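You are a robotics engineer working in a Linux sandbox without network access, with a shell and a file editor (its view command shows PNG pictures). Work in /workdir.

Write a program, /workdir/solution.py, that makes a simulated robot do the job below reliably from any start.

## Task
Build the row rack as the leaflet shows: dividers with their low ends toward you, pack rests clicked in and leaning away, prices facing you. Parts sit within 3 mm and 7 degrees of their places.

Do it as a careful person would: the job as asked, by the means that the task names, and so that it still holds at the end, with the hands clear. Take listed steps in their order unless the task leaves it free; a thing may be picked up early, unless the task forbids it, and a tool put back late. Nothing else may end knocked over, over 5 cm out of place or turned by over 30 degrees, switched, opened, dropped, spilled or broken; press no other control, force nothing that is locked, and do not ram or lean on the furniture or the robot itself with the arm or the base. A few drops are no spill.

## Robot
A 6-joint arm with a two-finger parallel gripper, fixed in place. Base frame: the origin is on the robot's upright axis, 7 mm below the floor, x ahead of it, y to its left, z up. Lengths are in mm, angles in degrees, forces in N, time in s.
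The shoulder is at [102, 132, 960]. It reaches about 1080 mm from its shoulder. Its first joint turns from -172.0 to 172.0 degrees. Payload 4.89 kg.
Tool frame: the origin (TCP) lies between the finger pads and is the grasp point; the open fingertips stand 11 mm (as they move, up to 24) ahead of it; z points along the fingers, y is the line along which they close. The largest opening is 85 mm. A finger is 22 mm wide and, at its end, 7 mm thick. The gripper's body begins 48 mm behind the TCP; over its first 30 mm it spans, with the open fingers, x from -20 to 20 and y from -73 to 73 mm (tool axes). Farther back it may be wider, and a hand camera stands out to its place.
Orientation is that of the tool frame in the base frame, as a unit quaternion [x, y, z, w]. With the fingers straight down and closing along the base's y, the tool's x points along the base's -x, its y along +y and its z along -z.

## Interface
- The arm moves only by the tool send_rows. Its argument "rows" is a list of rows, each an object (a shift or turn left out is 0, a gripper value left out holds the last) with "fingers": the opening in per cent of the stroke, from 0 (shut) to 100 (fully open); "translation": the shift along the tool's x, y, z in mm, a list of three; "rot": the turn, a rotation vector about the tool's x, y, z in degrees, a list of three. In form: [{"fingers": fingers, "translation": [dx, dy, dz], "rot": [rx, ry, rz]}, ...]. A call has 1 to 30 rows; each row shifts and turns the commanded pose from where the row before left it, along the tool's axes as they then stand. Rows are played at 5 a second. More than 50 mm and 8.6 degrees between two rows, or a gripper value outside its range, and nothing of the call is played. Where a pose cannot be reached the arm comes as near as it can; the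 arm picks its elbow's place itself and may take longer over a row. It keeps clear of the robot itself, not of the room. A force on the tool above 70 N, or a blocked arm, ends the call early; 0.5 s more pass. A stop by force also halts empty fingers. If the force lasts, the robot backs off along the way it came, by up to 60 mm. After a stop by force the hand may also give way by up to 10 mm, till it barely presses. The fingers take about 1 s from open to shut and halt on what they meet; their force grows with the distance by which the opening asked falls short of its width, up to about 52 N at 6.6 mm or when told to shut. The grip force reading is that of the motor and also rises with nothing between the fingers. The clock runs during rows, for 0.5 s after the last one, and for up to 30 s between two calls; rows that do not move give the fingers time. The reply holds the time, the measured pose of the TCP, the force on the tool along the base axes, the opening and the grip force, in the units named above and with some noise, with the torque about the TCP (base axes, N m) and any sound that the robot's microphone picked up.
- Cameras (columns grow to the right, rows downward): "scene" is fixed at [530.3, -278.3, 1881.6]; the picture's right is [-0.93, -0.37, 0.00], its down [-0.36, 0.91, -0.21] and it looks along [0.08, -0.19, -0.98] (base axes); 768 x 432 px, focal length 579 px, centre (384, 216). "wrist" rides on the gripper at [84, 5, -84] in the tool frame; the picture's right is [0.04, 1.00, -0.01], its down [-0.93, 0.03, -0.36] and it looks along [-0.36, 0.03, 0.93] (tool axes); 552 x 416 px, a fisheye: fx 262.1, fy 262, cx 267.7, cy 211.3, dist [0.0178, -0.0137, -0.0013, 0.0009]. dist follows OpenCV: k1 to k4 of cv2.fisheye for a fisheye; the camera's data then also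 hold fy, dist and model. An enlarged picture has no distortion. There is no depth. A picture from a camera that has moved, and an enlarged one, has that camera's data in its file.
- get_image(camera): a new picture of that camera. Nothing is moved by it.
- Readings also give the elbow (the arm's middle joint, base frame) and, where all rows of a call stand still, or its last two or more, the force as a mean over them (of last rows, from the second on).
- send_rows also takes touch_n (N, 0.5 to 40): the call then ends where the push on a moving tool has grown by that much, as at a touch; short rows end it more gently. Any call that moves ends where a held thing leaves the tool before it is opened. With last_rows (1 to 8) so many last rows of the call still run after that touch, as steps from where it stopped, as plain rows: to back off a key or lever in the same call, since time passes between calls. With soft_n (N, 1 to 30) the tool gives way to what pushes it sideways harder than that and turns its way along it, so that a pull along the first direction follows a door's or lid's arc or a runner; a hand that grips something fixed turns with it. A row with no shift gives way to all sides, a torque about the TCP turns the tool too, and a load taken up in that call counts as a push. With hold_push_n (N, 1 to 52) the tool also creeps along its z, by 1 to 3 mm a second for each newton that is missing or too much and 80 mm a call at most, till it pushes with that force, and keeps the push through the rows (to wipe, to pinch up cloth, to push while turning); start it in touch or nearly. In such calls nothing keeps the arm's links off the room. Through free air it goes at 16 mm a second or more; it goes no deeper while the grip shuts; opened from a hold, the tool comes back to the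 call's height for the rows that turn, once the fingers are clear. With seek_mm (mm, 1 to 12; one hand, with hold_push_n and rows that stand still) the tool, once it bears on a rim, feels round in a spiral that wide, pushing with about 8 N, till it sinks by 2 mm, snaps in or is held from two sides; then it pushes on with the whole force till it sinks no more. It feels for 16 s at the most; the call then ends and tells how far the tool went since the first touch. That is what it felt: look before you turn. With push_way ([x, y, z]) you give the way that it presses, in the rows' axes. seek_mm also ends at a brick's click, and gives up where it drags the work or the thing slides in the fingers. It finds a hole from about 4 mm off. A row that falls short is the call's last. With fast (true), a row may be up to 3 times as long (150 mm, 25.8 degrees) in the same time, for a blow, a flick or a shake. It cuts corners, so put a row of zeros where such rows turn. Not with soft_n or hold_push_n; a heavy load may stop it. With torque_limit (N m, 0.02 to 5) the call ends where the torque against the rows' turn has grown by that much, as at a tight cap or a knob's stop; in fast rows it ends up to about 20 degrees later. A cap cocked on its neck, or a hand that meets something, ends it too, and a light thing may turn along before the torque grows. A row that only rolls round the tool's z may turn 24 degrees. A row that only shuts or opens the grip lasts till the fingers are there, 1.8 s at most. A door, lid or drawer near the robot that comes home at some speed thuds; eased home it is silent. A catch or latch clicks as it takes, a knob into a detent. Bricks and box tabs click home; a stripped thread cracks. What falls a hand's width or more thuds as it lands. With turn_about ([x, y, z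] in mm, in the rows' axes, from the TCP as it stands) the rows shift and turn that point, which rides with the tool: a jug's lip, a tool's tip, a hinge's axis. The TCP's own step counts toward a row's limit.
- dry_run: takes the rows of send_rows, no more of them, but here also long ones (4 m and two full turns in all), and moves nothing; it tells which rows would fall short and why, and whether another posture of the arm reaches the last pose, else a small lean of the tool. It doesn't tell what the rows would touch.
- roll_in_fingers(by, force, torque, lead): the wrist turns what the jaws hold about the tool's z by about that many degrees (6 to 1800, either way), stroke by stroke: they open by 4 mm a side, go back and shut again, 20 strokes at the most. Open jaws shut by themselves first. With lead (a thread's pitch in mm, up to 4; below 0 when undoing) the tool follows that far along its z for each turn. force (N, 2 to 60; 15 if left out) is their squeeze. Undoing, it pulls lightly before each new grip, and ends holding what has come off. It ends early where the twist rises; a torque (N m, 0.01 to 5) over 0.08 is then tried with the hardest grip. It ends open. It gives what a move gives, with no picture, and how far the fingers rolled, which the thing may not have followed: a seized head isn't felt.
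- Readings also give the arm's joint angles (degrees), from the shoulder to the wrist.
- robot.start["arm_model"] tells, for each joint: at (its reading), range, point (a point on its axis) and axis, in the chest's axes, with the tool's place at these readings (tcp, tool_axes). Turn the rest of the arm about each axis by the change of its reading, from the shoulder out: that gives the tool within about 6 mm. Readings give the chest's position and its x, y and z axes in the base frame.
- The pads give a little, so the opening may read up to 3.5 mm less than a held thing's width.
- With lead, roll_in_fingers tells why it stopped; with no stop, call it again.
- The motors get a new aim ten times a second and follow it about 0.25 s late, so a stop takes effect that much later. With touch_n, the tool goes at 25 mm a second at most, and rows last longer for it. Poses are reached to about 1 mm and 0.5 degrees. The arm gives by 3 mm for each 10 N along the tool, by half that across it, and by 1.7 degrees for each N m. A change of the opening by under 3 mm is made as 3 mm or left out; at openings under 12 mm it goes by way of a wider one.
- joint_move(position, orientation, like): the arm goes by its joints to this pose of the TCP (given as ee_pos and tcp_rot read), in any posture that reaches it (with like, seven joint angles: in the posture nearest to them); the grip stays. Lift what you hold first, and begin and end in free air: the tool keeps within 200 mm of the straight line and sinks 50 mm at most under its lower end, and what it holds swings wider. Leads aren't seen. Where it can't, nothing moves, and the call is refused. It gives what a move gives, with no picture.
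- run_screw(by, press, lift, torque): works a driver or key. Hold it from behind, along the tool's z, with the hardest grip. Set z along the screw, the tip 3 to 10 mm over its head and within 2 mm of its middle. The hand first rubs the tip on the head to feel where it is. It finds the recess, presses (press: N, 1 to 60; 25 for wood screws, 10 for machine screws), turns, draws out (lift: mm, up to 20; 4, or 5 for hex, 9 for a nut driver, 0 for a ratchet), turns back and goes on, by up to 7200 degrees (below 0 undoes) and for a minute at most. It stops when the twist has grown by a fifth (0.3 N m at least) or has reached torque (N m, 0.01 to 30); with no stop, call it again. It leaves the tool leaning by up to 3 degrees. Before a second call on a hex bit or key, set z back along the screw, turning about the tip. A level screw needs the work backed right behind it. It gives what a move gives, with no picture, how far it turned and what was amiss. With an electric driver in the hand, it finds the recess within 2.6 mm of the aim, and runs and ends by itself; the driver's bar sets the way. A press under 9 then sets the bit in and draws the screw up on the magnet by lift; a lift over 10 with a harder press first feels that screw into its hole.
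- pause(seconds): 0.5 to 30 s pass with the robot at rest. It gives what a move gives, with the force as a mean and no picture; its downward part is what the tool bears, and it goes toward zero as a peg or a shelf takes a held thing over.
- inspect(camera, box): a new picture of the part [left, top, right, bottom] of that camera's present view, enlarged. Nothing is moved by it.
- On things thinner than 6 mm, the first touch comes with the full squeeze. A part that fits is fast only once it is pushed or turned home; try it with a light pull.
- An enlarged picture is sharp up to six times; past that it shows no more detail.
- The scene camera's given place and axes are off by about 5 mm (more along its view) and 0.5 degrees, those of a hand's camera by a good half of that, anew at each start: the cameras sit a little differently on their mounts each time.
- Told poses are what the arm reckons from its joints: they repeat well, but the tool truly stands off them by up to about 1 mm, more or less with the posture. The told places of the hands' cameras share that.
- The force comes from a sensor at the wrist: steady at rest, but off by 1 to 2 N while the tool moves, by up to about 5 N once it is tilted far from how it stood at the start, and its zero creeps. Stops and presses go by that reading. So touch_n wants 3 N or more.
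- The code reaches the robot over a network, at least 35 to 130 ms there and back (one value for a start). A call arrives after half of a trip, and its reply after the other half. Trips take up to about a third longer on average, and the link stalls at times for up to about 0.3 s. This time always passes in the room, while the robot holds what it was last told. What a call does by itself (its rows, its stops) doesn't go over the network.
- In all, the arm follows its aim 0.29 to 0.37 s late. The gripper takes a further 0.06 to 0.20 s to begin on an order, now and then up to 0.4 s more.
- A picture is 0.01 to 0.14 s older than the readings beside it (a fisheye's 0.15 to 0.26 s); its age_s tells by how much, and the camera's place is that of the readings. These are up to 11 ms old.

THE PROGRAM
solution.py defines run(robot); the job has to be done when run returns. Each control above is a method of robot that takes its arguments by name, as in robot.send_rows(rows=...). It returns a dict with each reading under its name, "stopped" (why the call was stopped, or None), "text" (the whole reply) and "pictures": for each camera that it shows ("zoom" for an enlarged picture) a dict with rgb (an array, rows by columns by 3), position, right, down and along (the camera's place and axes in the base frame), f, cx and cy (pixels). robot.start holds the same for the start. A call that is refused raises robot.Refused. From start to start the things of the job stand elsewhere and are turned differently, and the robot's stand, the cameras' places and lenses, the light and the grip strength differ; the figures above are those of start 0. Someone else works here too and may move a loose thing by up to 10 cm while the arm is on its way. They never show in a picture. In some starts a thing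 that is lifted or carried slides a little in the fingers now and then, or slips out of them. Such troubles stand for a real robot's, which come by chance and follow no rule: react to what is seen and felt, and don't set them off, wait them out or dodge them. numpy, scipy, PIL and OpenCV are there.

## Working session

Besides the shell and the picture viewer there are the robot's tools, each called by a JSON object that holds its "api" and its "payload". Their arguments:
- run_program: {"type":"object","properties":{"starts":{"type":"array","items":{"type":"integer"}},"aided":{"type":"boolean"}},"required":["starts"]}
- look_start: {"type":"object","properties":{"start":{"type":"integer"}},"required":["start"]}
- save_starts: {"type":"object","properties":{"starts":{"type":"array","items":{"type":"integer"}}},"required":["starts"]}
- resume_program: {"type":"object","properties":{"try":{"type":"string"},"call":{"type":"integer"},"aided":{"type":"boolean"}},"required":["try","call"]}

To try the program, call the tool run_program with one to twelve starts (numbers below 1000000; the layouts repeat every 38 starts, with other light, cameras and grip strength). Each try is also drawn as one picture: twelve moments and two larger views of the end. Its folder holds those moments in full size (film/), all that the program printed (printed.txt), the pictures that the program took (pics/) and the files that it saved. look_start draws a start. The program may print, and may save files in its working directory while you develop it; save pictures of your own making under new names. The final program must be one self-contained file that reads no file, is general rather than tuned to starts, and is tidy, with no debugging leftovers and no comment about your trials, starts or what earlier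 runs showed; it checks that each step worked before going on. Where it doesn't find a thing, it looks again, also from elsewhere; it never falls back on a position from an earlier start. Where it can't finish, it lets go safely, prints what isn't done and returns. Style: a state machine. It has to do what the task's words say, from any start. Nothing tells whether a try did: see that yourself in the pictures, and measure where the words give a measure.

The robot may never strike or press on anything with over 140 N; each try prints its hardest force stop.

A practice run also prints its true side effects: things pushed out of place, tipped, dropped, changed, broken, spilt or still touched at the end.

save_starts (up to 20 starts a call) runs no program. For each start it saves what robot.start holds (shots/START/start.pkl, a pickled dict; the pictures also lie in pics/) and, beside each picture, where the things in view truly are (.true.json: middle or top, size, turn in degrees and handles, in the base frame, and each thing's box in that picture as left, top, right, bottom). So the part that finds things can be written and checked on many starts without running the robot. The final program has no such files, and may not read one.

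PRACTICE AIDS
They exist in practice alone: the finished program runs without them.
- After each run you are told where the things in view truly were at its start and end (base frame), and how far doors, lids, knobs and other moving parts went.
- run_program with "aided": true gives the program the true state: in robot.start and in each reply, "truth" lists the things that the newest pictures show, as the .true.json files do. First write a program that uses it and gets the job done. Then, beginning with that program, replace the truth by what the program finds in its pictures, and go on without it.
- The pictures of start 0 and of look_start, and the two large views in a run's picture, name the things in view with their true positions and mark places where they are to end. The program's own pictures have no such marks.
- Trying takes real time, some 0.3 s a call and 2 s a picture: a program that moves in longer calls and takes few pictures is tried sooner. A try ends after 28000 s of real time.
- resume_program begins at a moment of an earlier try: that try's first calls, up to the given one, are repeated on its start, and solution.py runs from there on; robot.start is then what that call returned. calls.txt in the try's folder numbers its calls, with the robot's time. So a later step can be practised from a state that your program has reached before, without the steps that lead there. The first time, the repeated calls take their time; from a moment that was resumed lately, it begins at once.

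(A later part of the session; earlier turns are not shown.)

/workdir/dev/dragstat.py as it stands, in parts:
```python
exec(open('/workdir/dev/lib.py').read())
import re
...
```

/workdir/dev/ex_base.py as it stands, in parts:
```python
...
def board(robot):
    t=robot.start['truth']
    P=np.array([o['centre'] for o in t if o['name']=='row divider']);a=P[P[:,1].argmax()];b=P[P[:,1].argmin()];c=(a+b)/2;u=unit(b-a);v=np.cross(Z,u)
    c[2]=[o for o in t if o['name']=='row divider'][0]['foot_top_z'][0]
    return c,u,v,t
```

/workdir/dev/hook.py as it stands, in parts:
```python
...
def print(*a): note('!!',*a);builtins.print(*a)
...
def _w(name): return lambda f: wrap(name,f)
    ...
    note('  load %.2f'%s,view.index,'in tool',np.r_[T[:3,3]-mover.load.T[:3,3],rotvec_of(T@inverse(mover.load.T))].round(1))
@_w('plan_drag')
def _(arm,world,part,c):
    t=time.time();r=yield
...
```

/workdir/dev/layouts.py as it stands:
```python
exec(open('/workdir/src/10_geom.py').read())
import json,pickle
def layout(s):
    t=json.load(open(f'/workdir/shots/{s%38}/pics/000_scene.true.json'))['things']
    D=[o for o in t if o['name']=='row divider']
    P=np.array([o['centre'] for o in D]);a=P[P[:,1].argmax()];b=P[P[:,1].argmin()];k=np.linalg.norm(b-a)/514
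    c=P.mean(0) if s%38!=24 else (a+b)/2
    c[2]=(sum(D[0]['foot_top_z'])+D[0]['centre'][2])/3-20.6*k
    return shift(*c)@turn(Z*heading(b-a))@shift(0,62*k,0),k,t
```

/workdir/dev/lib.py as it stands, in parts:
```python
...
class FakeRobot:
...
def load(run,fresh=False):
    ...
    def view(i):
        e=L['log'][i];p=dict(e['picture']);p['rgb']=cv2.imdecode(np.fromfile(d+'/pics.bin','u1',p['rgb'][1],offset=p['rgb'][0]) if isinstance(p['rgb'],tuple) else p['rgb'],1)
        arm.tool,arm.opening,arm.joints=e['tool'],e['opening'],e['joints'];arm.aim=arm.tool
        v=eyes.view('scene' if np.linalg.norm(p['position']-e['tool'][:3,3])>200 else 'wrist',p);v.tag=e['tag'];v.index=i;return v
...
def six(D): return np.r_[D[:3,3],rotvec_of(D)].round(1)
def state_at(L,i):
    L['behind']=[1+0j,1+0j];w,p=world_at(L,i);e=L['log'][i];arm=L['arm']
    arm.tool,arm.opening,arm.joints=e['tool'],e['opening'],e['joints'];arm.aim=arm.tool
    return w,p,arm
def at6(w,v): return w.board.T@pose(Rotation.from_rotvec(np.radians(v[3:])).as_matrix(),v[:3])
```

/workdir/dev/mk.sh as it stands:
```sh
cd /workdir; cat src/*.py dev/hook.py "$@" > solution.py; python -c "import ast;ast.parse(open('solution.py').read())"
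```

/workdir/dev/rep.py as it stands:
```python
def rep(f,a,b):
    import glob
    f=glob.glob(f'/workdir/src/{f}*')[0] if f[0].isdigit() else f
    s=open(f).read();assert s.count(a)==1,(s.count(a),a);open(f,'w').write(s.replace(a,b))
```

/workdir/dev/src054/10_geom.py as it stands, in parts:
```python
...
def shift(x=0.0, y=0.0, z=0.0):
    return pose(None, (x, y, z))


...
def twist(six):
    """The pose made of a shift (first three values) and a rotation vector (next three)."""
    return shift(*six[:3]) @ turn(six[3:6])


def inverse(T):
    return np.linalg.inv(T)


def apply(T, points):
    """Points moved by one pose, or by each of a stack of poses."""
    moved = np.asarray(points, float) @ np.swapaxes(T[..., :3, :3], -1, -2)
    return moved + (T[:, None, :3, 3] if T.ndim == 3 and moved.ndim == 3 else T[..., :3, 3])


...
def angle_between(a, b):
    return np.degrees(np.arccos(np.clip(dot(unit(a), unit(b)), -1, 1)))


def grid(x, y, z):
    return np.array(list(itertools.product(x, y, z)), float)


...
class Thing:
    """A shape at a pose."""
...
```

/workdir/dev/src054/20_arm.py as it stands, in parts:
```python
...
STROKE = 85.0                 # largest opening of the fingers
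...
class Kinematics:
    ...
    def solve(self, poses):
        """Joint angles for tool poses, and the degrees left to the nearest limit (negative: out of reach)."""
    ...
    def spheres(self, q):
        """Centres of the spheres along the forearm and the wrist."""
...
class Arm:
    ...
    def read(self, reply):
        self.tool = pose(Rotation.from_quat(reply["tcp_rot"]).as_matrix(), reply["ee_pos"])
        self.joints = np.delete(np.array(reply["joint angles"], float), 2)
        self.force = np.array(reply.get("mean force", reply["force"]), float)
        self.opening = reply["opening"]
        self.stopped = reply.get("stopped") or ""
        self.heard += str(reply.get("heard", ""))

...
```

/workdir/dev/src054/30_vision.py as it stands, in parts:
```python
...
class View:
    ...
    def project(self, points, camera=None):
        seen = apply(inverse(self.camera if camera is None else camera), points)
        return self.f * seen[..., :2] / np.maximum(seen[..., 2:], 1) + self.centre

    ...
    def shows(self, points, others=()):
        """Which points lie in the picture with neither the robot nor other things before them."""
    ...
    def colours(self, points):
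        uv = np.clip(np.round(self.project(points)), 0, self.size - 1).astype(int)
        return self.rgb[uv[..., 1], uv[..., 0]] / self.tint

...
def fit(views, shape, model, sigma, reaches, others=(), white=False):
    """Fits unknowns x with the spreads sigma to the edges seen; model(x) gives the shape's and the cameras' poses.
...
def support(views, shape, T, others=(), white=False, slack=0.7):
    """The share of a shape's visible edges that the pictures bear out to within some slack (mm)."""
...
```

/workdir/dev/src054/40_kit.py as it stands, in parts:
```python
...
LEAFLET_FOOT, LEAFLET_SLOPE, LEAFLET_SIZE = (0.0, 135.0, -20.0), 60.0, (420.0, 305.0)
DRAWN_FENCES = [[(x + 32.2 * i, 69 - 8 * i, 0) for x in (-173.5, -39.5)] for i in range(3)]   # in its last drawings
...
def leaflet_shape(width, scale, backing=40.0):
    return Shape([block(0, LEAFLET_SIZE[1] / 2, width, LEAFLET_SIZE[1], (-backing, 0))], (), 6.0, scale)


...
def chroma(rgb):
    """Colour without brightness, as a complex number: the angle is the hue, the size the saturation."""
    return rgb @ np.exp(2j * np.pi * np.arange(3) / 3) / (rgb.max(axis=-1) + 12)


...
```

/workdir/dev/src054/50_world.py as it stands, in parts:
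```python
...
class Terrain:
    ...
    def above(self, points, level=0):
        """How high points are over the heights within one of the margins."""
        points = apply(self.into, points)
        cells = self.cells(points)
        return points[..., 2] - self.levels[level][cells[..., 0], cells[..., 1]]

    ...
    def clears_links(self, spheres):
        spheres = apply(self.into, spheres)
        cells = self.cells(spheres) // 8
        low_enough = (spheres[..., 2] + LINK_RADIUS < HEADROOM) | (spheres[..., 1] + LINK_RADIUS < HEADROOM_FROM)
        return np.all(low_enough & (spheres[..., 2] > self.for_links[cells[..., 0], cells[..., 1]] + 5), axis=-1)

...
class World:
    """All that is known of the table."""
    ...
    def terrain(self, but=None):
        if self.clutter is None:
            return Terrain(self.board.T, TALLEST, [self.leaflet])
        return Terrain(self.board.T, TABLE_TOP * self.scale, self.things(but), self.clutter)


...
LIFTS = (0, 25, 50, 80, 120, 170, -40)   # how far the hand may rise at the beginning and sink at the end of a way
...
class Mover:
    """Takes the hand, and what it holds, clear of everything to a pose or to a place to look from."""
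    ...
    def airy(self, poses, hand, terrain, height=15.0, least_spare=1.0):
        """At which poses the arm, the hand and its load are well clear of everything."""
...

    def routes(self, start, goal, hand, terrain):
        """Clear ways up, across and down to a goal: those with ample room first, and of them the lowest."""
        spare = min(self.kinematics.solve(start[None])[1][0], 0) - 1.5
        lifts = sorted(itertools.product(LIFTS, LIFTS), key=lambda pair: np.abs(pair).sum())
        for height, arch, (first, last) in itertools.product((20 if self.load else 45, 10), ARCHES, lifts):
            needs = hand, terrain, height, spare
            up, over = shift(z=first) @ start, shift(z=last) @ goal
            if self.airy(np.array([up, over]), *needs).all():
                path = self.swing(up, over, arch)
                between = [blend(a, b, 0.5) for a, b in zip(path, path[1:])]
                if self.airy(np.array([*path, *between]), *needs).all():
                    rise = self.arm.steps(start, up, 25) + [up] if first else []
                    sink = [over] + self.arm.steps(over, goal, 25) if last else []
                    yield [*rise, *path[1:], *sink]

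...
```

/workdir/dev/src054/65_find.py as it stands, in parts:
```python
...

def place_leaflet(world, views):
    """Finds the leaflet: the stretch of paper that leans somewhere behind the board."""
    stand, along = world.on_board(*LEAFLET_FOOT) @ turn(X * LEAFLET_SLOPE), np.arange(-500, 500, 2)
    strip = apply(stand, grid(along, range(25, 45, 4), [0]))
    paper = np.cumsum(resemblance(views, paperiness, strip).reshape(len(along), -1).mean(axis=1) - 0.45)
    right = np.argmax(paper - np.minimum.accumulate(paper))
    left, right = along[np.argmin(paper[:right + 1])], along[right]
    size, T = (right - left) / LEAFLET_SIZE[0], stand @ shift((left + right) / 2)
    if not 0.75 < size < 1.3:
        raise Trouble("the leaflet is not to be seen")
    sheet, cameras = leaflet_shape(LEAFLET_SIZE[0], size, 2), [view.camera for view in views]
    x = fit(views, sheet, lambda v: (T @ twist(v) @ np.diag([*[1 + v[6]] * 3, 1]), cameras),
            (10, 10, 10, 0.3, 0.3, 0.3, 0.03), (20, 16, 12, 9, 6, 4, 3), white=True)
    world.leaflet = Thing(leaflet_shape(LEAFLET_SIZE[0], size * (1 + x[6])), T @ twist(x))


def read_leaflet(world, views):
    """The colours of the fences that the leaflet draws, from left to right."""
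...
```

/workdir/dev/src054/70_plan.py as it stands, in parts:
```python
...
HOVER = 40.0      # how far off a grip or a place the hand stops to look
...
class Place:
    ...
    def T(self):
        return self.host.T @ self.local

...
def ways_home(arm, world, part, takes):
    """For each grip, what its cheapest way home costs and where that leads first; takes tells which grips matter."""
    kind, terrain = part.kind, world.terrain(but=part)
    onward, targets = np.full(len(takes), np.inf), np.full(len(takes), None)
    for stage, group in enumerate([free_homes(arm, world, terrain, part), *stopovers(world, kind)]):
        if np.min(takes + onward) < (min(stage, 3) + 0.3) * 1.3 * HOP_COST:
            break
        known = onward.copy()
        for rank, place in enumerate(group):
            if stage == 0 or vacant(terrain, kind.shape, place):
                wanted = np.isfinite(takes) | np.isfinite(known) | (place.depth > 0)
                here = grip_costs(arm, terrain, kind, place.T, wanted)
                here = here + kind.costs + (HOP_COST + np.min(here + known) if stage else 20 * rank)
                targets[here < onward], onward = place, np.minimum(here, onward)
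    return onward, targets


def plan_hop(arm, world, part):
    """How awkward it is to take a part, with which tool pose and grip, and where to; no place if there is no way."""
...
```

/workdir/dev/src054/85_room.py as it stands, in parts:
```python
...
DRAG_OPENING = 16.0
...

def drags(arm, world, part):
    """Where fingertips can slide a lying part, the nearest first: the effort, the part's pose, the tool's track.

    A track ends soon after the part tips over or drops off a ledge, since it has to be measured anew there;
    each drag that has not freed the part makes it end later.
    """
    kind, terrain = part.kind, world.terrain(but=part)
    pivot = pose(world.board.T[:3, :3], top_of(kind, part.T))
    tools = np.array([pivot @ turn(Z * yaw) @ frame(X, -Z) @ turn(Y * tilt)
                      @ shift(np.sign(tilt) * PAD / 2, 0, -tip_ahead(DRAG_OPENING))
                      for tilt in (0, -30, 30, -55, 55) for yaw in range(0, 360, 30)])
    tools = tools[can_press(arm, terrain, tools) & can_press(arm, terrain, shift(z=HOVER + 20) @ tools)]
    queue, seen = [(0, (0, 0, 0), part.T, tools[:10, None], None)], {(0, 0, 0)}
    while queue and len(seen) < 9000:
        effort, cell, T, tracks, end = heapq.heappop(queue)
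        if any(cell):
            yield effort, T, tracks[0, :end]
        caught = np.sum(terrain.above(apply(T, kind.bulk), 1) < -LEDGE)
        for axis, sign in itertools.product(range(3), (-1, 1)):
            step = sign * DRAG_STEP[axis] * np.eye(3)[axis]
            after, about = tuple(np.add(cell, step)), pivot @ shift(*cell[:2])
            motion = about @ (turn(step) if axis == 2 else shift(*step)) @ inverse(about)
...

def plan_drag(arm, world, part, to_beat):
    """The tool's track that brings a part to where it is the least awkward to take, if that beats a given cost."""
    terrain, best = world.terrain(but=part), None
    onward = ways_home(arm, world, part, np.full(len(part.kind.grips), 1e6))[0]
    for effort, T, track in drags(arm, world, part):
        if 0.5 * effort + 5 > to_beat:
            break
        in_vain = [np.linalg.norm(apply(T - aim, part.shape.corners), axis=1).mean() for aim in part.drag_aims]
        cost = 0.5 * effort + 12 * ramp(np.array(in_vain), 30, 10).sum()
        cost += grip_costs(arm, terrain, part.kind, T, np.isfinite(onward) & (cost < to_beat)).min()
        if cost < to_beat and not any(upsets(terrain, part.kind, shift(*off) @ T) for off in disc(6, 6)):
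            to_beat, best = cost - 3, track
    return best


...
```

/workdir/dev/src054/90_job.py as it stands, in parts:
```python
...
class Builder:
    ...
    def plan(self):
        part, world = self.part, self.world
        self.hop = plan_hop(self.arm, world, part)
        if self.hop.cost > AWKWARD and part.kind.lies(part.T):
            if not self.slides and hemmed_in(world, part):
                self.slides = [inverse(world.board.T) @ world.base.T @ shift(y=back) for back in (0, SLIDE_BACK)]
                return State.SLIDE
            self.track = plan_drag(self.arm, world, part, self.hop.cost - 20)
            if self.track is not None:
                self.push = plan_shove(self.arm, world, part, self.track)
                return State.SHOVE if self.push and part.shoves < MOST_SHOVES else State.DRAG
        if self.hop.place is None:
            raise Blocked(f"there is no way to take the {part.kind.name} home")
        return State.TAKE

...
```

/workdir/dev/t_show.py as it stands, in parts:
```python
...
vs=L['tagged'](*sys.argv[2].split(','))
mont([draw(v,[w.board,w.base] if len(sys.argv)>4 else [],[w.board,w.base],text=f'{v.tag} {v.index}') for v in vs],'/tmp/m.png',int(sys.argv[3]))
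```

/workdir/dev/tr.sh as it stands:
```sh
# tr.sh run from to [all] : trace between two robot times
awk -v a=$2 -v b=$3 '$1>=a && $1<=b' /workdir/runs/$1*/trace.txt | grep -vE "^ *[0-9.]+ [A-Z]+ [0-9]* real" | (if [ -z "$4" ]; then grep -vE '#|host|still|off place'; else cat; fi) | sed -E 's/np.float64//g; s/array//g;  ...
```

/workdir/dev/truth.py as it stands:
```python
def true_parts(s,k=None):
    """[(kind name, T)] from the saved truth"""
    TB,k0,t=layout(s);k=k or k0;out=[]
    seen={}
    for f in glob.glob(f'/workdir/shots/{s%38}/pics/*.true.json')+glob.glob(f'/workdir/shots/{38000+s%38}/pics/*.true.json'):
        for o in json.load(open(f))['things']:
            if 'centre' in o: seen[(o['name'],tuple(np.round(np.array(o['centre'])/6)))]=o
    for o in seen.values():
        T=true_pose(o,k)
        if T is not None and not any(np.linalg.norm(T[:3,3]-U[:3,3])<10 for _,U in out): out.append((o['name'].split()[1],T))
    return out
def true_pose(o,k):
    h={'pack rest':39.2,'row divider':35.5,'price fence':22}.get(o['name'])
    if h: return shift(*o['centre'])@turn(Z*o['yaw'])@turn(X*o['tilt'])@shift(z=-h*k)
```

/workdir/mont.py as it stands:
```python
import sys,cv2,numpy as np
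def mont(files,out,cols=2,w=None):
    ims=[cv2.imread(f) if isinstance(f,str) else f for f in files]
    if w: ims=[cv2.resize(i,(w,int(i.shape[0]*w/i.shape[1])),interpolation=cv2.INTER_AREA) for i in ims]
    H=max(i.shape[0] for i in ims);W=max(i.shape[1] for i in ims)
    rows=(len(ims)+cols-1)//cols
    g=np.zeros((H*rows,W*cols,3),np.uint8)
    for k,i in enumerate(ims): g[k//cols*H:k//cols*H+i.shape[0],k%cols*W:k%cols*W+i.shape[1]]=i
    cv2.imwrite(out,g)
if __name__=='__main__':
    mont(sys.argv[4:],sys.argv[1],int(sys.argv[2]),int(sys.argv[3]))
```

```bash
cd /workdir && cat > /tmp/t4.py <<'EOF'
exec(open('/workdir/dev/lib.py').read())
L=load('057_start228027')
w=World(L['base'],L['scale']);w.board.T=L['board']
sv=L['tagged']('survey');st=L['tagged']('stock')
views=[*sv[2::2],*st[:-4:3],*st[-4:]]
place_leaflet(w,views);print(six(inverse(w.board.T)@w.leaflet.T),w.leaflet.shape.scale,w.scale)
sheet=w.leaflet;to_paper=-34*sheet.T[:3,1];ims={}
for spots in DRAWN_FENCES:
    patches=[apply(sheet.T, sheet.shape.scale * (grid(range(-11, 12), range(-8, 9), [0]) + at)) for at in spots]
    o=[]
    for v in views:
        for k,patch in enumerate(patches):
            if v.shows(np.vstack([patch,patch+to_paper])).all():
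                ink=chroma(v.colours(patch))-chroma(v.colours(patch+to_paper)).mean();c=np.average(ink,weights=abs(ink)**2)
                o.append('%d.%d:%.2f@%.0f'%(v.index,k,abs(c),np.angle(c,deg=True)));ims[v.index]=v
    print(o)
out=[]
for v in list(ims.values())[:12]:
    P=apply(sheet.T,sheet.shape.scale*grid(np.arange(-215,85,.5),np.arange(130,0,-.5),[0])).reshape(600,260,3).transpose(1,0,2)
    uv=v.project(P).astype('f4');im=cv2.remap(v.rgb[:,:,::-1].copy(),uv[...,0],uv[...,1],1)
    for spots in DRAWN_FENCES:
        for x,y,_ in spots: cv2.rectangle(im,(int(2*(x-11+215)),int(2*(130-y-8))),(int(2*(x+11+215)),int(2*(130-y+8))),(0,0,255))
    cv2.putText(im,str(v.index),(3,250),0,.7,(0,0,255),2);out.append(im)
mont(out,'/tmp/m.png',3)
EOF
python /tmp/t4.py; sh dev/tr.sh 057_start266006 170 700 | grep -v "match 0.[0-6]" | head -40
```

```text
[ 18.3 114.9 -18.6  58.4   0.9  -0.1] 0.9012786879917164 0.9981184290462478
['2.0:0.13@-131', '2.1:0.15@-130', '4.1:0.27@-132', '6.0:0.06@-130', '28.0:0.12@-130', '40.0:0.29@-133', '40.1:0.28@-131', '43.0:0.29@-133', '43.1:0.27@-132', '46.0:0.29@-132', '46.1:0.28@-132', '49.1:0.29@-132', '56.0:0.29@-132', '56.1:0.28@-131']
['2.0:0.26@-131', '2.1:0.27@-131', '4.0:0.30@-132', '4.1:0.28@-131', '6.0:0.19@-130', '8.1:0.30@-134', '28.0:0.25@-131', '31.1:0.26@-130', '34.0:0.25@-131', '34.1:0.26@-130', '40.0:0.31@-134', '40.1:0.29@-132', '43.0:0.30@-134', '43.1:0.29@-134', '46.0:0.31@-133', '46.1:0.29@-133', '49.1:0.31@-132', '56.0:0.30@-134', '56.1:0.29@-132']
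['2.0:0.30@-132', '2.1:0.29@-132', '4.0:0.32@-132', '4.1:0.29@-132', '6.0:0.29@-131', '6.1:0.29@-131', '8.1:0.31@-134', '31.1:0.29@-131', '34.0:0.29@-132', '40.0:0.30@-134', '40.1:0.29@-132', '43.0:0.28@-134', '43.1:0.29@-133', '46.0:0.31@-132', '46.1:0.28@-134', '49.1:0.30@-132', '56.0:0.30@-132', '56.1:0.29@-133']
 189.0 match 0.91 [59, 60, 61] [-328.6 20.7 -8.1 71. 76.5 69.2] 
 189.0 drag (6, ([-292.5, 24.4, 27.2]), ([-292.4, 44.1, 25.9]), (-6.0)) 71.2s
 189.0 !! DRAG: there is no clear way for the arm
 247.1 match 0.88 [62, 63, 64] [-329. 20.8 -8.3 70.1 77.2 67.6] 
 247.1 plan 39 grip 136 w 33 cost 32 tilt 27 -> stop [ 31. -202. -6.] tilt 40 1.4s
 263.0 took [-0.3 0. -0.5 0. -0.1 0. ]
 269.8 load 0.85 66 in tool [-0.4 0.4 -0.8 0.1 0. -0.1]
 274.2 lower True [ 0.7 0.6 -1. -0.3 -0. -0. ]
 285.9 match 0.86 [67, 68, 69] [ 31.1 -201.3 -5.2 106.8 28.1 20. ] 
 285.9 plan 7 grip 31 w 33 cost 17 tilt 48 -> stop [ 227. -148. -14.] tilt 61 0.9s
 303.3 took [-0.7 0. 0.7 0. 0.1 0. ]
 311.4 load 0.91 72 in tool [ 0.1 -0. -0.5 0. 0.7 -0.1]
 317.3 lower True [-0.2 -0.4 0.3 -0.3 0. -0.1]
 330.9 match 0.90 [73, 74, 75] [ 227.7 -148.2 -14. 0.2 0.2 -180. ] 
 330.9 plan 0 grip 612 w 33 cost 1 tilt 0 -> home [-98. 18. -10.] tilt 0 0.5s
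 345.4 took [-0.2 0. 0.9 0. -0.1 0. ]
 353.5 load 0.84 78 in tool [-0.7 -0.1 -1.1 0. -1.8 -0. ]
 359.2 lower True [ 0. 0.1 1.4 -0.2 -0. 0. ]
 368.7 click True
 381.1 match 0.90 [79, 80, 81] [-96.6 20. -8.8 -0. -0.5 -1. ] 
 395.6 match 0.92 [82, 83, 84] [258.7 156.3 -5.6 95.8 37.9 25.1] 
 395.6 plan 12 grip 31 w 33 cost 17 tilt 41 -> stop [ 227. -148. -14.] tilt 61 0.6s
 408.4 took [ 0. 0. -0.1 0. 0.1 0. ]
 416.8 load 0.94 87 in tool [ 0.2 -0. -0.6 0. 1. -0. ]
 422.7 lower True [-0. 0.5 0.6 -0.2 0.1 -0.1]
 436.1 match 0.87 [88, 89, 90] [ 227.3 -149.2 -14.2 0.1 -0. -179.6] 
 436.1 plan 0 grip 612 w 33 cost 1 tilt 0 -> home [ 0. 18. -10.] tilt 0 0.4s
 452.3 took [-0.2 0. -0.3 0. 0.1 0. ]
 460.8 load 0.88 93 in tool [ 0.1 -0.1 -1.8 0. -0. -0. ]
 466.5 lower True [-0.1 0.7 1.4 0.1 -0.1 -0.3]
 474.0 click True
 486.8 match 0.91 [94, 95, 96] [ 1.3 19.1 -9.3 -0.2 -0.1 -0.4] 
 497.9 match 0.90 [97, 98, 99] [ 350.5 -191.2 -5.3 39. -126.9 -89.6] 
 497.9 plan 0 grip 18 w 33 cost 1 tilt 0 -> stop [ 31. -202. -6.] tilt 0 3.2s
 513.1 took [0.2 0. 1.2 0. 0.1 0. ]
 521.6 load 0.89 101 in tool [-0.8 0. 1.4 0. 2. -0. ]
 526.1 lower True [ 0.2 0.7 -0.5 -0.2 0.2 0.1]
 537.9 match 0.87 [102, 103, 104] [ 30.3 -201.9 -5.1 106.2 29.4 19.9] 
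 537.9 plan 7 grip 31 w 33 cost 17 tilt 48 -> stop [ 227. -148. -14.] tilt 61 0.7s
 556.4 took [-0.2 0. -0.1 0. 0.2 0. ]
```

View /tmp/m.png

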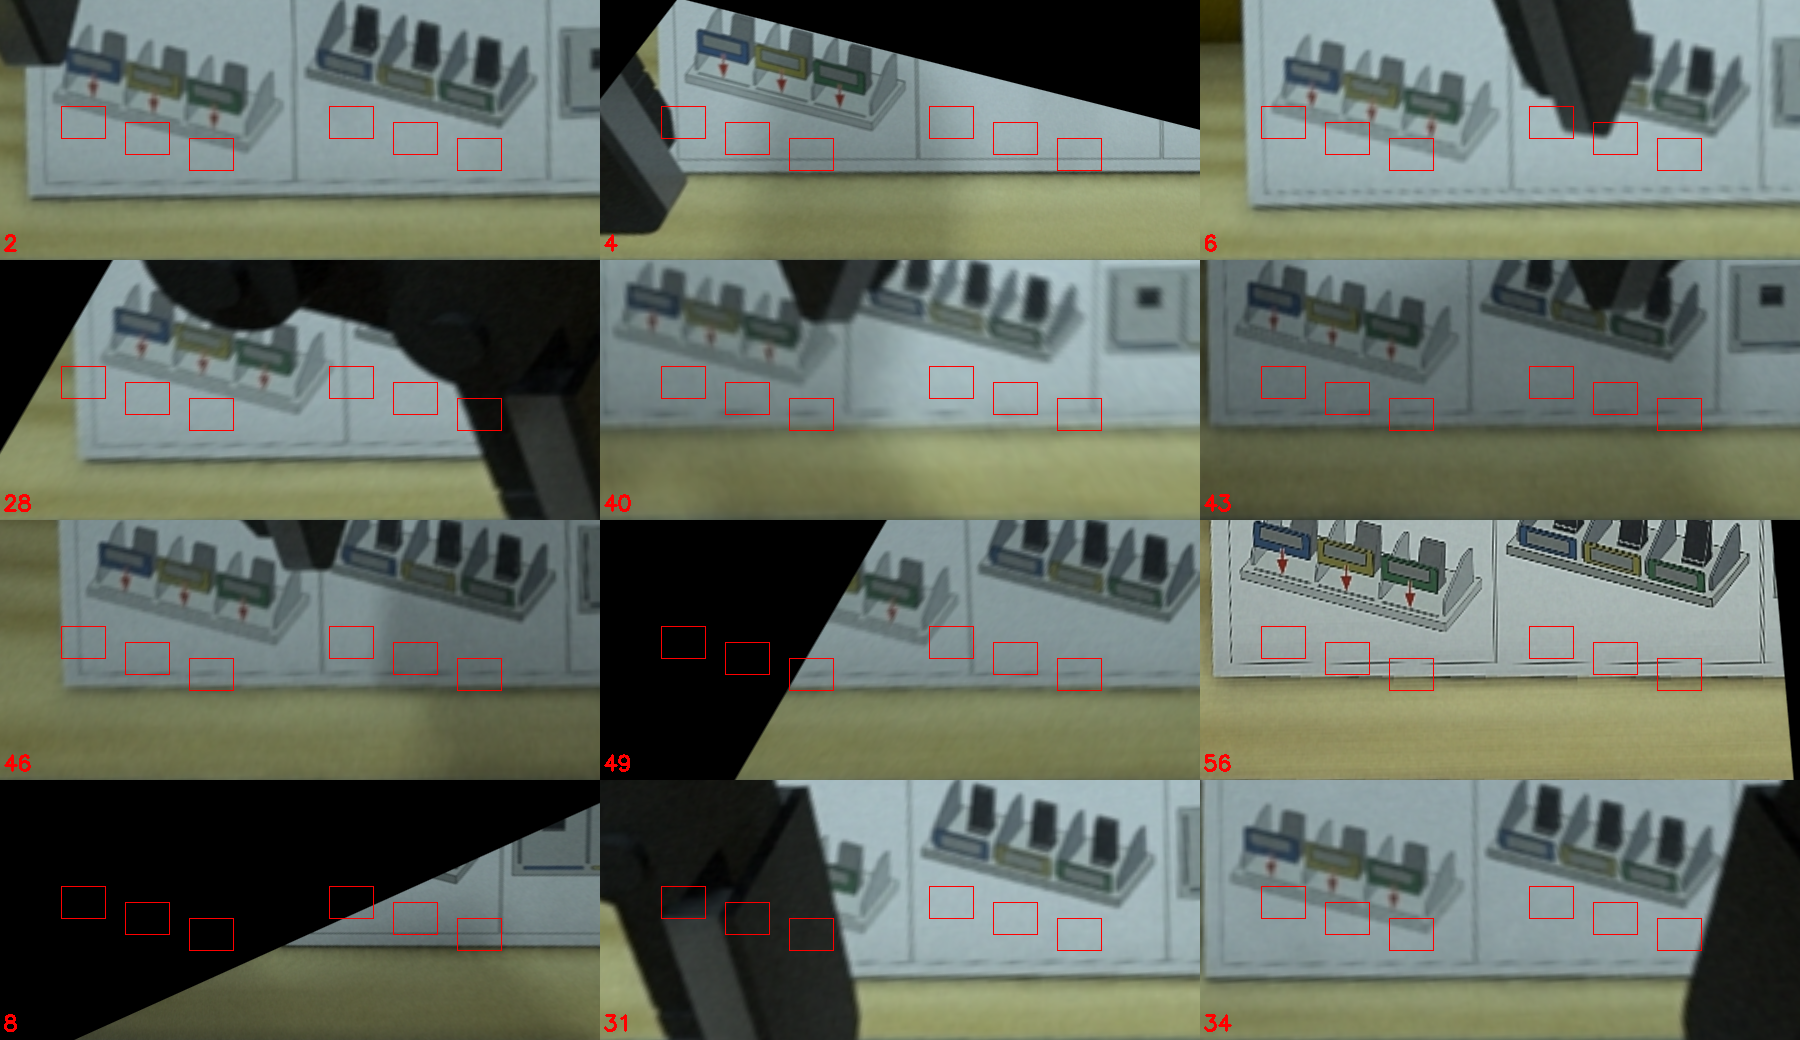

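```bash
cd /workdir; sed -n '/^def outline_in/,/^def search/p' src/30_vision.py; cat > /tmp/t5.py <<'EOF'
exec(open('/workdir/dev/lib.py').read())
import collections
d=collections.defaultdict(list)
for f in sorted(glob.glob('/workdir/runs/0[45]*/log.pkl'))+sorted(glob.glob('/workdir/runs/03[89]*/log.pkl')):
    try: L=pickle.load(open(f,'rb'))
    except Exception: continue
    if 'leaflet' not in L or L.get('colours') is None: continue
    s=int(f.split('start')[1].split('/')[0]);v=six(inverse(L['board'])@L['leaflet'][0])
    d[s%38].append('%.0f/%.2f/%.2f'%(v[1],L['leaflet'][1],min(map(abs,L['colours']))))
for k in sorted(d): print(k,*d[k])
EOF
python /tmp/t5.py
```

```text
def outline_in(view, shape, T, others, camera=None):
    """The edge points of a shape that a view shows: their numbers, weights, pixels and outward normals."""
    weights = shape.salience(apply(inverse(T), view.eye))
    points = apply(T, shape.points)
    chosen = np.flatnonzero(weights)
    chosen = chosen[view.shows(points[chosen], others)]
    uv, along, out = (view.project(points[chosen] + d[chosen] @ T[:3, :3].T, camera)
                      for d in (0 * points, shape.tangents, (shape.side_a + shape.side_b) * (1, 1, 0)))
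    normals = unit(along - uv)[:, ::-1] * (1, -1)
    return chosen, weights[chosen], uv, normals * np.where(dot(normals, out - uv) < 0, -1, 1)[:, None]


def fit(views, shape, model, sigma, reaches, others=(), white=False):
    """Fits unknowns x with the spreads sigma to the edges seen; model(x) gives the shape's and the cameras' poses.

    Edges are looked for within each of the reaches (mm) in turn. A white shape's top outshines what borders it.
    """
    sigma = np.asarray(sigma, float)
    x = np.zeros(len(sigma))
    for reach in reaches:
        T, cameras = model(x)
        matches = []
        for i, view in enumerate(views):
            chosen, weights, uv, normals = outline_in(view, shape, T, others, cameras[i])
            if len(chosen):
                zoom = view.magnification(apply(T, shape.points[chosen].mean(axis=0)))
                offsets, strength = view.edges_near(uv, normals, max(2.5, reach * zoom), shape.on_top[chosen] & white)
                weights = np.where(shape.on_top[chosen], 1.0, 0.2) if white else weights
                matches.append((i, shape.points[chosen], uv + normals * offsets[:, None], normals / max(zoom, 2.0),
                                weights * ramp(strength, 0.1, 0.5)))
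        if not matches:
            break

        def misses(values):
            placed, seen_from = model(values)
            return np.concatenate([dot(views[j].project(apply(placed, points), seen_from[j]) - found, across)
                                   for j, points, found, across, _ in matches])

        trust = np.concatenate([match[-1] for match in matches])
        miss = misses(x)
        slopes = np.column_stack([(misses(x + 1e-3 * axis) - miss) / 1e-3 for axis in np.eye(len(x))])
        for _ in range(4):
            weighted = slopes.T * (2 * trust / (1 + (miss / (0.7 * reach)) ** 2) ** 2)
            step = np.linalg.solve(weighted @ slopes + np.diag(sigma ** -2), weighted @ miss + x / sigma ** 2)
            x, miss = x - step, miss - slopes @ step
    return x


def refine(views, shape, T, sigma, reaches, others=(), white=False):
    """The pose near T that fits the pictures; sigma is the freedom along and about the shape's own axes."""
    cameras = [view.camera for view in views]

    def model(x):
        return T @ shift(*shape.middle) @ twist(x) @ shift(*-shape.middle), cameras

    return model(fit(views, shape, model, sigma, reaches, others, white))[0]


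def support(views, shape, T, others=(), white=False, slack=0.7):
    """The share of a shape's visible edges that the pictures bear out to within some slack (mm)."""
    found, expected = 0.0, 5.0
    for view in views:
        chosen, weights, uv, normals = outline_in(view, shape, T, others)
        if len(chosen):
            pixels = max(1.0, slack * view.magnification(apply(T, shape.points[chosen].mean(axis=0))))
            offsets, strength = view.edges_near(uv, normals, 3 * pixels, shape.on_top[chosen] & white)
            found += weights @ (ramp(np.abs(offsets), 1.6 * pixels, 0.8 * pixels) * ramp(strength, 0.15, 0.45))
            expected += weights.sum()
    return found / expected


def clearest(views, point, count):
    """The views that show a point's surroundings largest."""
    around = point + grid((-20, 20), (-20, 20), [0])
    worth = [view.shows(around).mean() * view.magnification(point) for view in views]
    return [views[i] for i in np.argsort(worth)[::-1][:count] if worth[i] > 0]


def resemblance(views, likeness, points, others=()):
    """The mean likeness with which the pictures show each of some points."""
    total, count = np.zeros(len(points)), np.full(len(points), 0.3)
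    for view in views:
        shown = view.shows(points, others)
        total += shown * likeness(view.colours(points))
        count += shown
    return total / count


def search(views, shape, likeness, poses, offsets, cell, others=(), keep=6, count=72):
0 135/0.95/0.14 135/0.95/0.17 136/0.95/0.10
1 133/1.00/0.17 133/1.00/0.17 134/1.00/0.18 135/1.00/0.18 135/1.00/0.04
2 134/1.01/0.20 134/1.01/0.12 136/1.01/0.08
3 134/1.01/0.22 133/1.01/0.13 133/1.01/0.07
4 138/1.02/0.17 138/1.02/0.21 138/1.02/0.21 138/1.02/0.08
5 137/0.98/0.16 138/0.98/0.14 137/0.98/0.09
6 136/1.03/0.18 136/1.03/0.18 137/1.03/0.18 139/1.04/0.14 138/1.03/0.08
7 135/1.06/0.07
8 142/0.94/0.17 140/0.95/0.13 140/0.95/0.13 141/0.95/0.05
9 131/1.04/0.15 131/1.04/0.19 131/1.04/0.09
10 133/1.01/0.17 131/1.00/0.20 131/1.01/0.06
11 148/0.98/0.13 146/0.98/0.14 147/0.98/0.10 147/0.99/0.07
12 139/0.96/0.13 137/0.96/0.05
13 147/0.95/0.18 146/0.95/0.20 146/0.95/0.07
14 150/0.97/0.17 141/0.97/0.17 140/0.97/0.17 140/0.96/0.04
15 140/0.93/0.20 140/0.93/0.20 139/0.93/0.05
16 138/0.94/0.13 135/0.94/0.13 138/0.94/0.08
17 130/1.03/0.22 131/1.03/0.22 132/1.04/0.08
18 148/1.00/0.13 149/1.00/0.07
19 147/0.97/0.16 144/0.96/0.06
20 143/0.97/0.07 143/0.97/0.23 144/0.97/0.23
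21 129/0.94/0.16 128/0.94/0.17 129/0.94/0.06
22 145/0.93/0.05 144/0.93/0.10 144/0.93/0.09
23 135/1.01/0.18 134/1.01/0.18 134/1.01/0.18 75/1.01/0.18 133/1.01/0.06
25 140/0.95/0.03 141/0.97/0.21
26 152/0.96/0.06 152/0.96/0.16
27 156/0.93/0.07 158/0.89/0.14 157/0.91/0.16
28 130/1.05/0.07 131/1.05/0.16 131/1.05/0.13 131/1.05/0.13 130/1.05/0.13
29 138/0.95/0.07 139/0.95/0.18
30 147/0.97/0.17 146/0.97/0.16 148/0.97/0.09
31 133/0.97/0.07 133/0.97/0.18 132/0.97/0.16
32 146/0.96/0.05 148/0.96/0.14 147/0.97/0.14 148/0.97/0.14
33 146/0.98/0.08 146/0.98/0.19
34 138/0.94/0.17 137/0.94/0.18
35 143/1.02/0.08 140/1.02/0.16 140/1.02/0.18
36 132/1.03/0.15 132/1.00/0.07
37 136/0.95/0.07 141/0.95/0.18
```

```bash
cd /workdir && cat > /tmp/e.py <<'EOF'
exec(open('dev/rep.py').read())
rep('65','''    sheet, cameras = leaflet_shape(LEAFLET_SIZE[0], size, 2), [view.camera for view in views]
    x = fit(views, sheet, lambda v: (T @ twist(v) @ np.diag([*[1 + v[6]] * 3, 1]), cameras),
            (10, 10, 10, 0.3, 0.3, 0.3, 0.03), (20, 16, 12, 9, 6, 4, 3), white=True)
    world.leaflet = Thing(leaflet_shape(LEAFLET_SIZE[0], size * (1 + x[6])), T @ twist(x))
''','''    fits = [fit_sheet(views, shift(*back * world.board.T[:3, 1]) @ T, size) for back in (-10, 5, 20, 35)]
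    _, T, size = max(fits, key=lambda sheet: sheet[0])
    world.leaflet = Thing(leaflet_shape(LEAFLET_SIZE[0], size), T)
''')
rep('65','''def place_leaflet(world, views):
''','''def fit_sheet(views, T, size):
    """How well the pictures bear out the leaflet's sheet near a pose and a size, and those two made exact."""
    sheet, cameras = leaflet_shape(LEAFLET_SIZE[0], size, 2), [view.camera for view in views]
    x = fit(views, sheet, lambda v: (T @ twist(v) @ np.diag([*[1 + v[6]] * 3, 1]), cameras),
            (10, 10, 10, 0.3, 0.3, 0.3, 0.03), (20, 16, 12, 9, 6, 4, 3), white=True)
    exact, size = T @ twist(x), size * (1 + x[6])
    return support(views, leaflet_shape(LEAFLET_SIZE[0], size, 2), exact, white=True, slack=2), exact, size


def place_leaflet(world, views):
''')
EOF
python /tmp/e.py; cat > /tmp/t6.py <<'EOF'
exec(open('/workdir/dev/lib.py').read())
_fs=fit_sheet
def fit_sheet(v,T,s):
    r=_fs(v,T,s);o.append('%.0f/%.2f:%.2f'%(six(inverse(w.board.T)@r[1])[1],r[2],r[0]));return r
for f in sorted(glob.glob('/workdir/runs/*/pics.bin'))[::-1][int(sys.argv[1])::2]:
    run=f.split('/')[-2]
    try:
        L=load(run);sv=L['tagged']('survey');st=L['tagged']('stock');assert len(st)>30
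    except Exception as e: print(run,'skip');continue
    w=World(L['base'],L['scale']);w.board.T=L['board'];o=[]
    views=[*sv[2::2],*st[:-4:3],*st[-4:]];t=time.time()
    try: place_leaflet(w,views);c=read_leaflet(w,views)
    except Trouble as e: print(run,e,o);continue
    print(run,o,'old %.0f'%six(inverse(w.board.T)@L['leaflet'][0])[1],np.angle(c,deg=True).round(),np.abs(c),'%.0fs'%(time.time()-t),flush=True)
EOF
(timeout 560 python /tmp/t6.py 0 > /tmp/o0 2>&1 &  timeout 560 python /tmp/t6.py 1 > /tmp/o1 2>&1; wait); cat /tmp/o0 /tmp/o1 | tr -d "'," | sort
```

```text
029_start38020 skip
030_start38035 skip
032_start76000 skip
032_start76003 skip
032_start76007 skip
032_start76009 skip
032_start76016 skip
032_start76020 skip
032_start76023 skip
032_start76027 skip
032_start76028 skip
032_start76035 skip
032_start76036 skip
032_start76037 skip
041_start114022 [114/0.91:0.75 144/0.93:0.99 144/0.93:0.99 144/0.93:0.99] old 144 [-157.   42.  107.] [0.13 0.17 0.1 ] 2s
045_start152006 [136/1.03:0.98 136/1.03:0.98 136/1.03:0.98 147/1.05:0.71] old 136 [-148.   47.  127.] [0.26 0.29 0.18] 1s
045_start152011 [112/0.94:0.57 146/0.98:0.97 146/0.98:0.97 146/0.98:0.97] old 146 [-148.   49.  118.] [0.2  0.22 0.14] 1s
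045_start152020 [144/0.97:1.00 144/0.97:1.00 144/0.97:1.00 158/0.97:0.57] old 144 [-153.   47.  114.] [0.28 0.35 0.23] 1s
046_start152006 [137/1.03:0.98 137/1.03:0.98 137/1.03:0.98 144/1.05:0.73] old 137 [-148.   47.  127.] [0.25 0.29 0.18] 2s
046_start152017 [131/1.03:1.00 131/1.03:1.00 131/1.03:1.00 167/1.06:0.35] old 131 [-146.   53.  117.] [0.25 0.37 0.22] 2s
046_start152023 [134/1.01:1.00 134/1.01:1.00 134/1.01:1.00 150/0.99:0.87] old 134 [-145.   50.  130.] [0.25 0.3  0.18] 2s
049_start228002 skip
050_start228002 skip
051_start228002 skip
053_start152032 [148/0.97:0.99 148/0.97:0.99 148/0.97:0.99 148/0.97:0.99] old 148 [-157.   50.  130.] [0.21 0.17 0.14] 1s
053_start228001 [135/1.00:0.98 135/1.00:0.98 135/1.00:0.98 163/1.00:0.54] old 135 [-143.   56.  144.] [0.31 0.27 0.18] 2s
053_start228004 [138/1.02:0.98 138/1.02:0.98 138/1.02:0.98 161/1.04:0.39] old 138 [-152.   54.  133.] [0.28 0.26 0.21] 1s
053_start228008 [140/0.95:1.00 140/0.95:1.00 140/0.95:1.00 141/0.94:0.92] old 140 [-147.   49.  120.] [0.21 0.24 0.13] 1s
057_start228027 [115/0.90:0.74 158/0.93:0.99 158/0.93:0.99 158/0.93:0.99] old 115 [-147.   53.  138.] [0.22 0.22 0.13] 1s
057_start266006 [125/1.03:0.36 139/1.04:0.98 139/1.04:0.98 139/1.04:0.98] old 139 [-147.   48.  103.] [0.14 0.25 0.14] 1s
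```

```bash
cd /workdir && sh dev/tr.sh 057_start266006 188 240 a | head; cat > /tmp/t7.py <<'EOF'
exec(open('/workdir/dev/lib.py').read())
L=load('057_start266006')
w,p,arm=state_at(L,61)
p.T=L['log'][62]['world'][2][w.parts.index(p)]
B=inverse(w.board.T)
h=plan_hop(arm,w,p);print(h.cost)
t=time.time();tr=plan_drag(arm,w,p,h.cost-20);print(time.time()-t,six(B@tr[0]),angle_between(tr[0][:3,2],-Z))
m=Mover(arm,L['eyes']);m.world=w;ter=w.terrain()
goal=shift(z=HOVER)@tr[0]
for hand in (arm.hand(16,85),arm.hand(16)):
    P=np.array([shift(z=l)@goal for l in LIFTS]);q,sp=arm.kinematics.solve(P)
    print(sp,ter.clears_links(arm.kinematics.spheres(q)),ter.above(apply(P,np.vstack([hand.finger_points,hand.body_points])),5).min(1))
    print(len(list(itertools.islice(m.routes(arm.aim,goal,hand,ter),12))))
print(q[0],arm.joints)
EOF
python /tmp/t7.py
```

```text
 189.0 match 0.91 [59, 60, 61] [-328.6 20.7 -8.1 71. 76.5 69.2] 
 189.0 drag (6, ([-292.5, 24.4, 27.2]), ([-292.4, 44.1, 25.9]), (-6.0)) 71.2s
 189.0 !! DRAG: there is no clear way for the arm
inf
72.53325033187866 [-292.5   24.4   27.2  161.1   43.2  -43.2] 30.022727372155625
[  8.48   5.66   1.61  -7.6  -14.   -14.    11.37] [ True  True  True  True  True  True  True] [-104.56  -79.56  -54.56  -24.56   15.44   65.44 -144.56]
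0
[  8.48   5.66   1.61  -7.6  -14.   -14.    11.37] [ True  True  True  True  True  True  True] [-104.3  -79.3  -54.3  -24.3   15.7   65.7 -144.3]
0
[ -41.51   71.67   22.48   81.61   62.5  -115.63] [ -32.7   57.2   44.5  101.5   90.  -133.7]
```

```bash
cd /workdir && cat > /tmp/e.py <<'EOF'
exec(open('dev/rep.py').read())
rep('50','''    def routes(self, start, goal, hand, terrain):
''','''    def approachable(self, goals, hand, terrain):
        """Over which poses there is room for a way to end."""
        return np.any([self.airy(shift(z=lift) @ goals, hand, terrain, 10, 0) for lift in LIFTS], axis=0)

    def routes(self, start, goal, hand, terrain):
''')
rep('85','def drags(arm, world, part):','def drags(mover, part):')
rep('85','''    kind, terrain = part.kind, world.terrain(but=part)
    pivot''','''    arm, world, kind, terrain = mover.arm, mover.world, part.kind, mover.world.terrain(but=part)
    pivot''')
rep('85','''shift(z=HOVER + 20) @ tools)]
    queue''','''shift(z=HOVER + 20) @ tools)
                  & mover.approachable(shift(z=HOVER) @ tools, arm.hand(DRAG_OPENING, STROKE), terrain)]
    queue''')
rep('85','def plan_drag(arm, world, part, to_beat):','def plan_drag(mover, part, to_beat):')
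rep('85','''    terrain, best = world.terrain(but=part), None
    onward = ways_home(arm, world, part,''','''    arm, terrain, best = mover.arm, mover.world.terrain(but=part), None
    onward = ways_home(arm, mover.world, part,''')
rep('85','in drags(arm, world, part):','in drags(mover, part):')
rep('90','plan_drag(self.arm, world, part, self.hop.cost - 20)','plan_drag(self.mover, part, self.hop.cost - 20)')
s=open('dev/hook.py').read().replace("@_w('plan_drag')\ndef _(arm,world,part,c):","@_w('plan_drag')\ndef _(*a):");open('dev/hook.py','w').write(s)
EOF
python /tmp/e.py; cat > /tmp/t7.py <<'EOF'
exec(open('/workdir/dev/lib.py').read())
L=load('057_start266006')
w,p,arm=state_at(L,61)
p.T=L['log'][62]['world'][2][w.parts.index(p)]
B=inverse(w.board.T);print(six(B@w.leaflet.T))
m=Mover(arm,L['eyes']);m.world=w;ter=w.terrain()
h=plan_hop(arm,w,p);print(h.cost)
t=time.time();tr=plan_drag(m,p,h.cost-20);print(time.time()-t,None if tr is None else (len(tr),six(B@tr[0]),six(B@tr[-1]),angle_between(tr[0][:3,2],-Z)))
goal=shift(z=HOVER)@tr[0]
print(len(list(itertools.islice(m.routes(arm.aim,goal,arm.hand(16,85),ter),12))))
EOF
python /tmp/t7.py
```

```text
[-23.  137.7 -19.8  60.4   0.4   0.5]
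inf
76.03738856315613 NoneTraceback (most recent call last):
  File "/tmp/t7.py", line 9, in <module>
    goal=shift(z=HOVER)@tr[0]
                        ~~^^^
TypeError: 'NoneType' object is not subscriptable
```

View /workdir/runs/056_start266006/pics/003_scene.png

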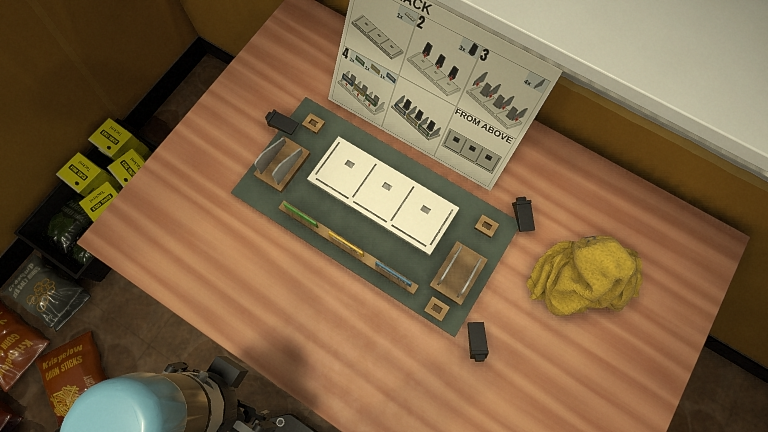

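```bash
cd /workdir && cat src/66_clutter.py; cat > /tmp/t8.py <<'EOF'
exec(open('/workdir/dev/lib.py').read())
L=load('057_start266006')
for i in (61,64):
    w,p,arm=state_at(L,i)
    B=inverse(w.board.T);C=apply(B,w.clutter);print(len(C));print(C[(C[:,0]<200)].round()[::3][:25].tolist())
w,p,arm=state_at(L,61);ter=w.terrain()
h=ter.levels[0];im=cv2.applyColorMap(np.uint8(np.clip((h.T[::-1]+26)*1.2,0,255)),cv2.COLORMAP_TURBO);cv2.imwrite('/tmp/m.png',im)
goal=shift(z=HOVER)@at6(w,np.array([-292.5,24.4,27.2,161.1,43.2,-43.2]))
hand=arm.hand(16);P=apply(goal,np.vstack([hand.finger_points,hand.body_points]));print(apply(B,P[ter.above(P,5).argmin()]))
EOF
python /tmp/t8.py
```

```text
# --------------------------------------------------------------------------- what else stands on the table

def neighbours(points, among, radius):
    return KDTree(among).query_ball_point(points, radius, return_length=True)


def triangulate(world, first, *others):
    """Points over the table, at the heights at which a picture's detail agrees with pictures from a little apart."""
    def blur(image, sigma):
        return cv2.GaussianBlur(image, (0, 0), sigma)

    heights = world.on_board(0, 0, TABLE_TOP)[2, 3] + np.arange(-12, 180, 3)
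    detail, *beside = (blur(view.tone, 1.0) - blur(view.tone, 3.0) for view in (first, *others))
    square, size = np.float32(first.centre + block(0, 0, 100, 100, [0])[:, :2]), tuple(first.size.tolist())
    best, least, rival, below = np.full((4, *size[::-1]), np.inf, np.float32)
    recent = collections.deque()
    for height in heights:
        cost = 0
        for view, image in zip(others, beside):
            warp = cv2.getPerspectiveTransform(np.float32(view.project(onto_level(first, square, height))), square)
            cost += cv2.transform(np.square(cv2.warpPerspective(image, warp, size) - detail), np.ones((1, 3)))
        cost = blur(cost, 2)
        recent.append(cost)
        if len(recent) > 6:   # the best height's rival is the best of those that are six steps or more off it
            below = np.minimum(below, recent.popleft())
        rival = np.where(cost < least, below, np.where(height - best > 17, np.minimum(rival, cost), rival))
        best[cost < least], least = height, np.minimum(least, cost)
    sure = (least < 0.4 * blur(dot(detail, detail), 2)) & (rival > 2.2 * least + 0.008)
    slope = cv2.morphologyEx(blur(first.tone, 1.0), cv2.MORPH_GRADIENT, np.ones((3, 3))).sum(axis=2)
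    sure &= slope > 0.7 * cv2.dilate(slope, np.ones((17, 17)))   # only the edge itself that made the match
    points = onto_level(first, np.argwhere(sure)[:, ::-1], best[sure, None])
    return points[first.shows(points) & (neighbours(points, points, 7) > 9)]


def unexplained(world, points):
    """The points that stand proud of all known things."""
    return points[Terrain(world.board.T, TABLE_TOP * world.scale, world.things()).above(points, BODY_LEVEL) > 7]


def clutter_in(world, reliefs):
    """Points on unknown things: those that reliefs agree on or few show against the bare table, and any near them."""
    reliefs = [Relief(view, unexplained(world, points)) for view, points in reliefs]
    points = np.vstack([some for _, some in reliefs])
    agreeing = sum(neighbours(points, some, 9) > 2 for _, some in reliefs)
    showing = sum(view.shows(points) for view, _ in reliefs)
    bare = np.concatenate([view.shows(5 * some - 4 * view.eye, world.things()) for view, some in reliefs])
    real = (agreeing > 1 + (showing > 6)) | (bare & (showing < 3))
    for _ in range(3):
        real = neighbours(points, points[real], 18) > 0
    return points[real]
3270
[[-496.0, -255.0, -16.0], [-496.0, -252.0, -16.0], [-312.0, -277.0, 142.0], [-307.0, -278.0, 145.0], [-309.0, -276.0, 142.0], [-312.0, -276.0, 142.0], [-308.0, -273.0, 145.0], [-310.0, -273.0, 145.0], [-313.0, -273.0, 145.0], [-322.0, -272.0, 145.0], [-310.0, -272.0, 145.0], [-320.0, -271.0, 145.0], [-322.0, -271.0, 145.0], [-324.0, -271.0, 145.0], [-327.0, -271.0, 145.0], [-321.0, -270.0, 145.0], [-324.0, -270.0, 145.0], [-326.0, -270.0, 145.0], [-296.0, -9.0, 146.0], [-299.0, -8.0, 146.0], [-297.0, -7.0, 146.0], [-300.0, -7.0, 146.0], [-297.0, -6.0, 146.0], [-300.0, -6.0, 146.0]]
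3270
[[-496.0, -255.0, -16.0], [-496.0, -252.0, -16.0], [-312.0, -277.0, 142.0], [-307.0, -278.0, 145.0], [-309.0, -276.0, 142.0], [-312.0, -276.0, 142.0], [-308.0, -273.0, 145.0], [-310.0, -273.0, 145.0], [-313.0, -273.0, 145.0], [-322.0, -272.0, 145.0], [-310.0, -272.0, 145.0], [-320.0, -271.0, 145.0], [-322.0, -271.0, 145.0], [-324.0, -271.0, 145.0], [-327.0, -271.0, 145.0], [-321.0, -270.0, 145.0], [-324.0, -270.0, 145.0], [-326.0, -270.0, 145.0], [-296.0, -9.0, 146.0], [-299.0, -8.0, 146.0], [-297.0, -7.0, 146.0], [-300.0, -7.0, 146.0], [-297.0, -6.0, 146.0], [-300.0, -6.0, 146.0]]
[-288.73    9.22   41.42]
```

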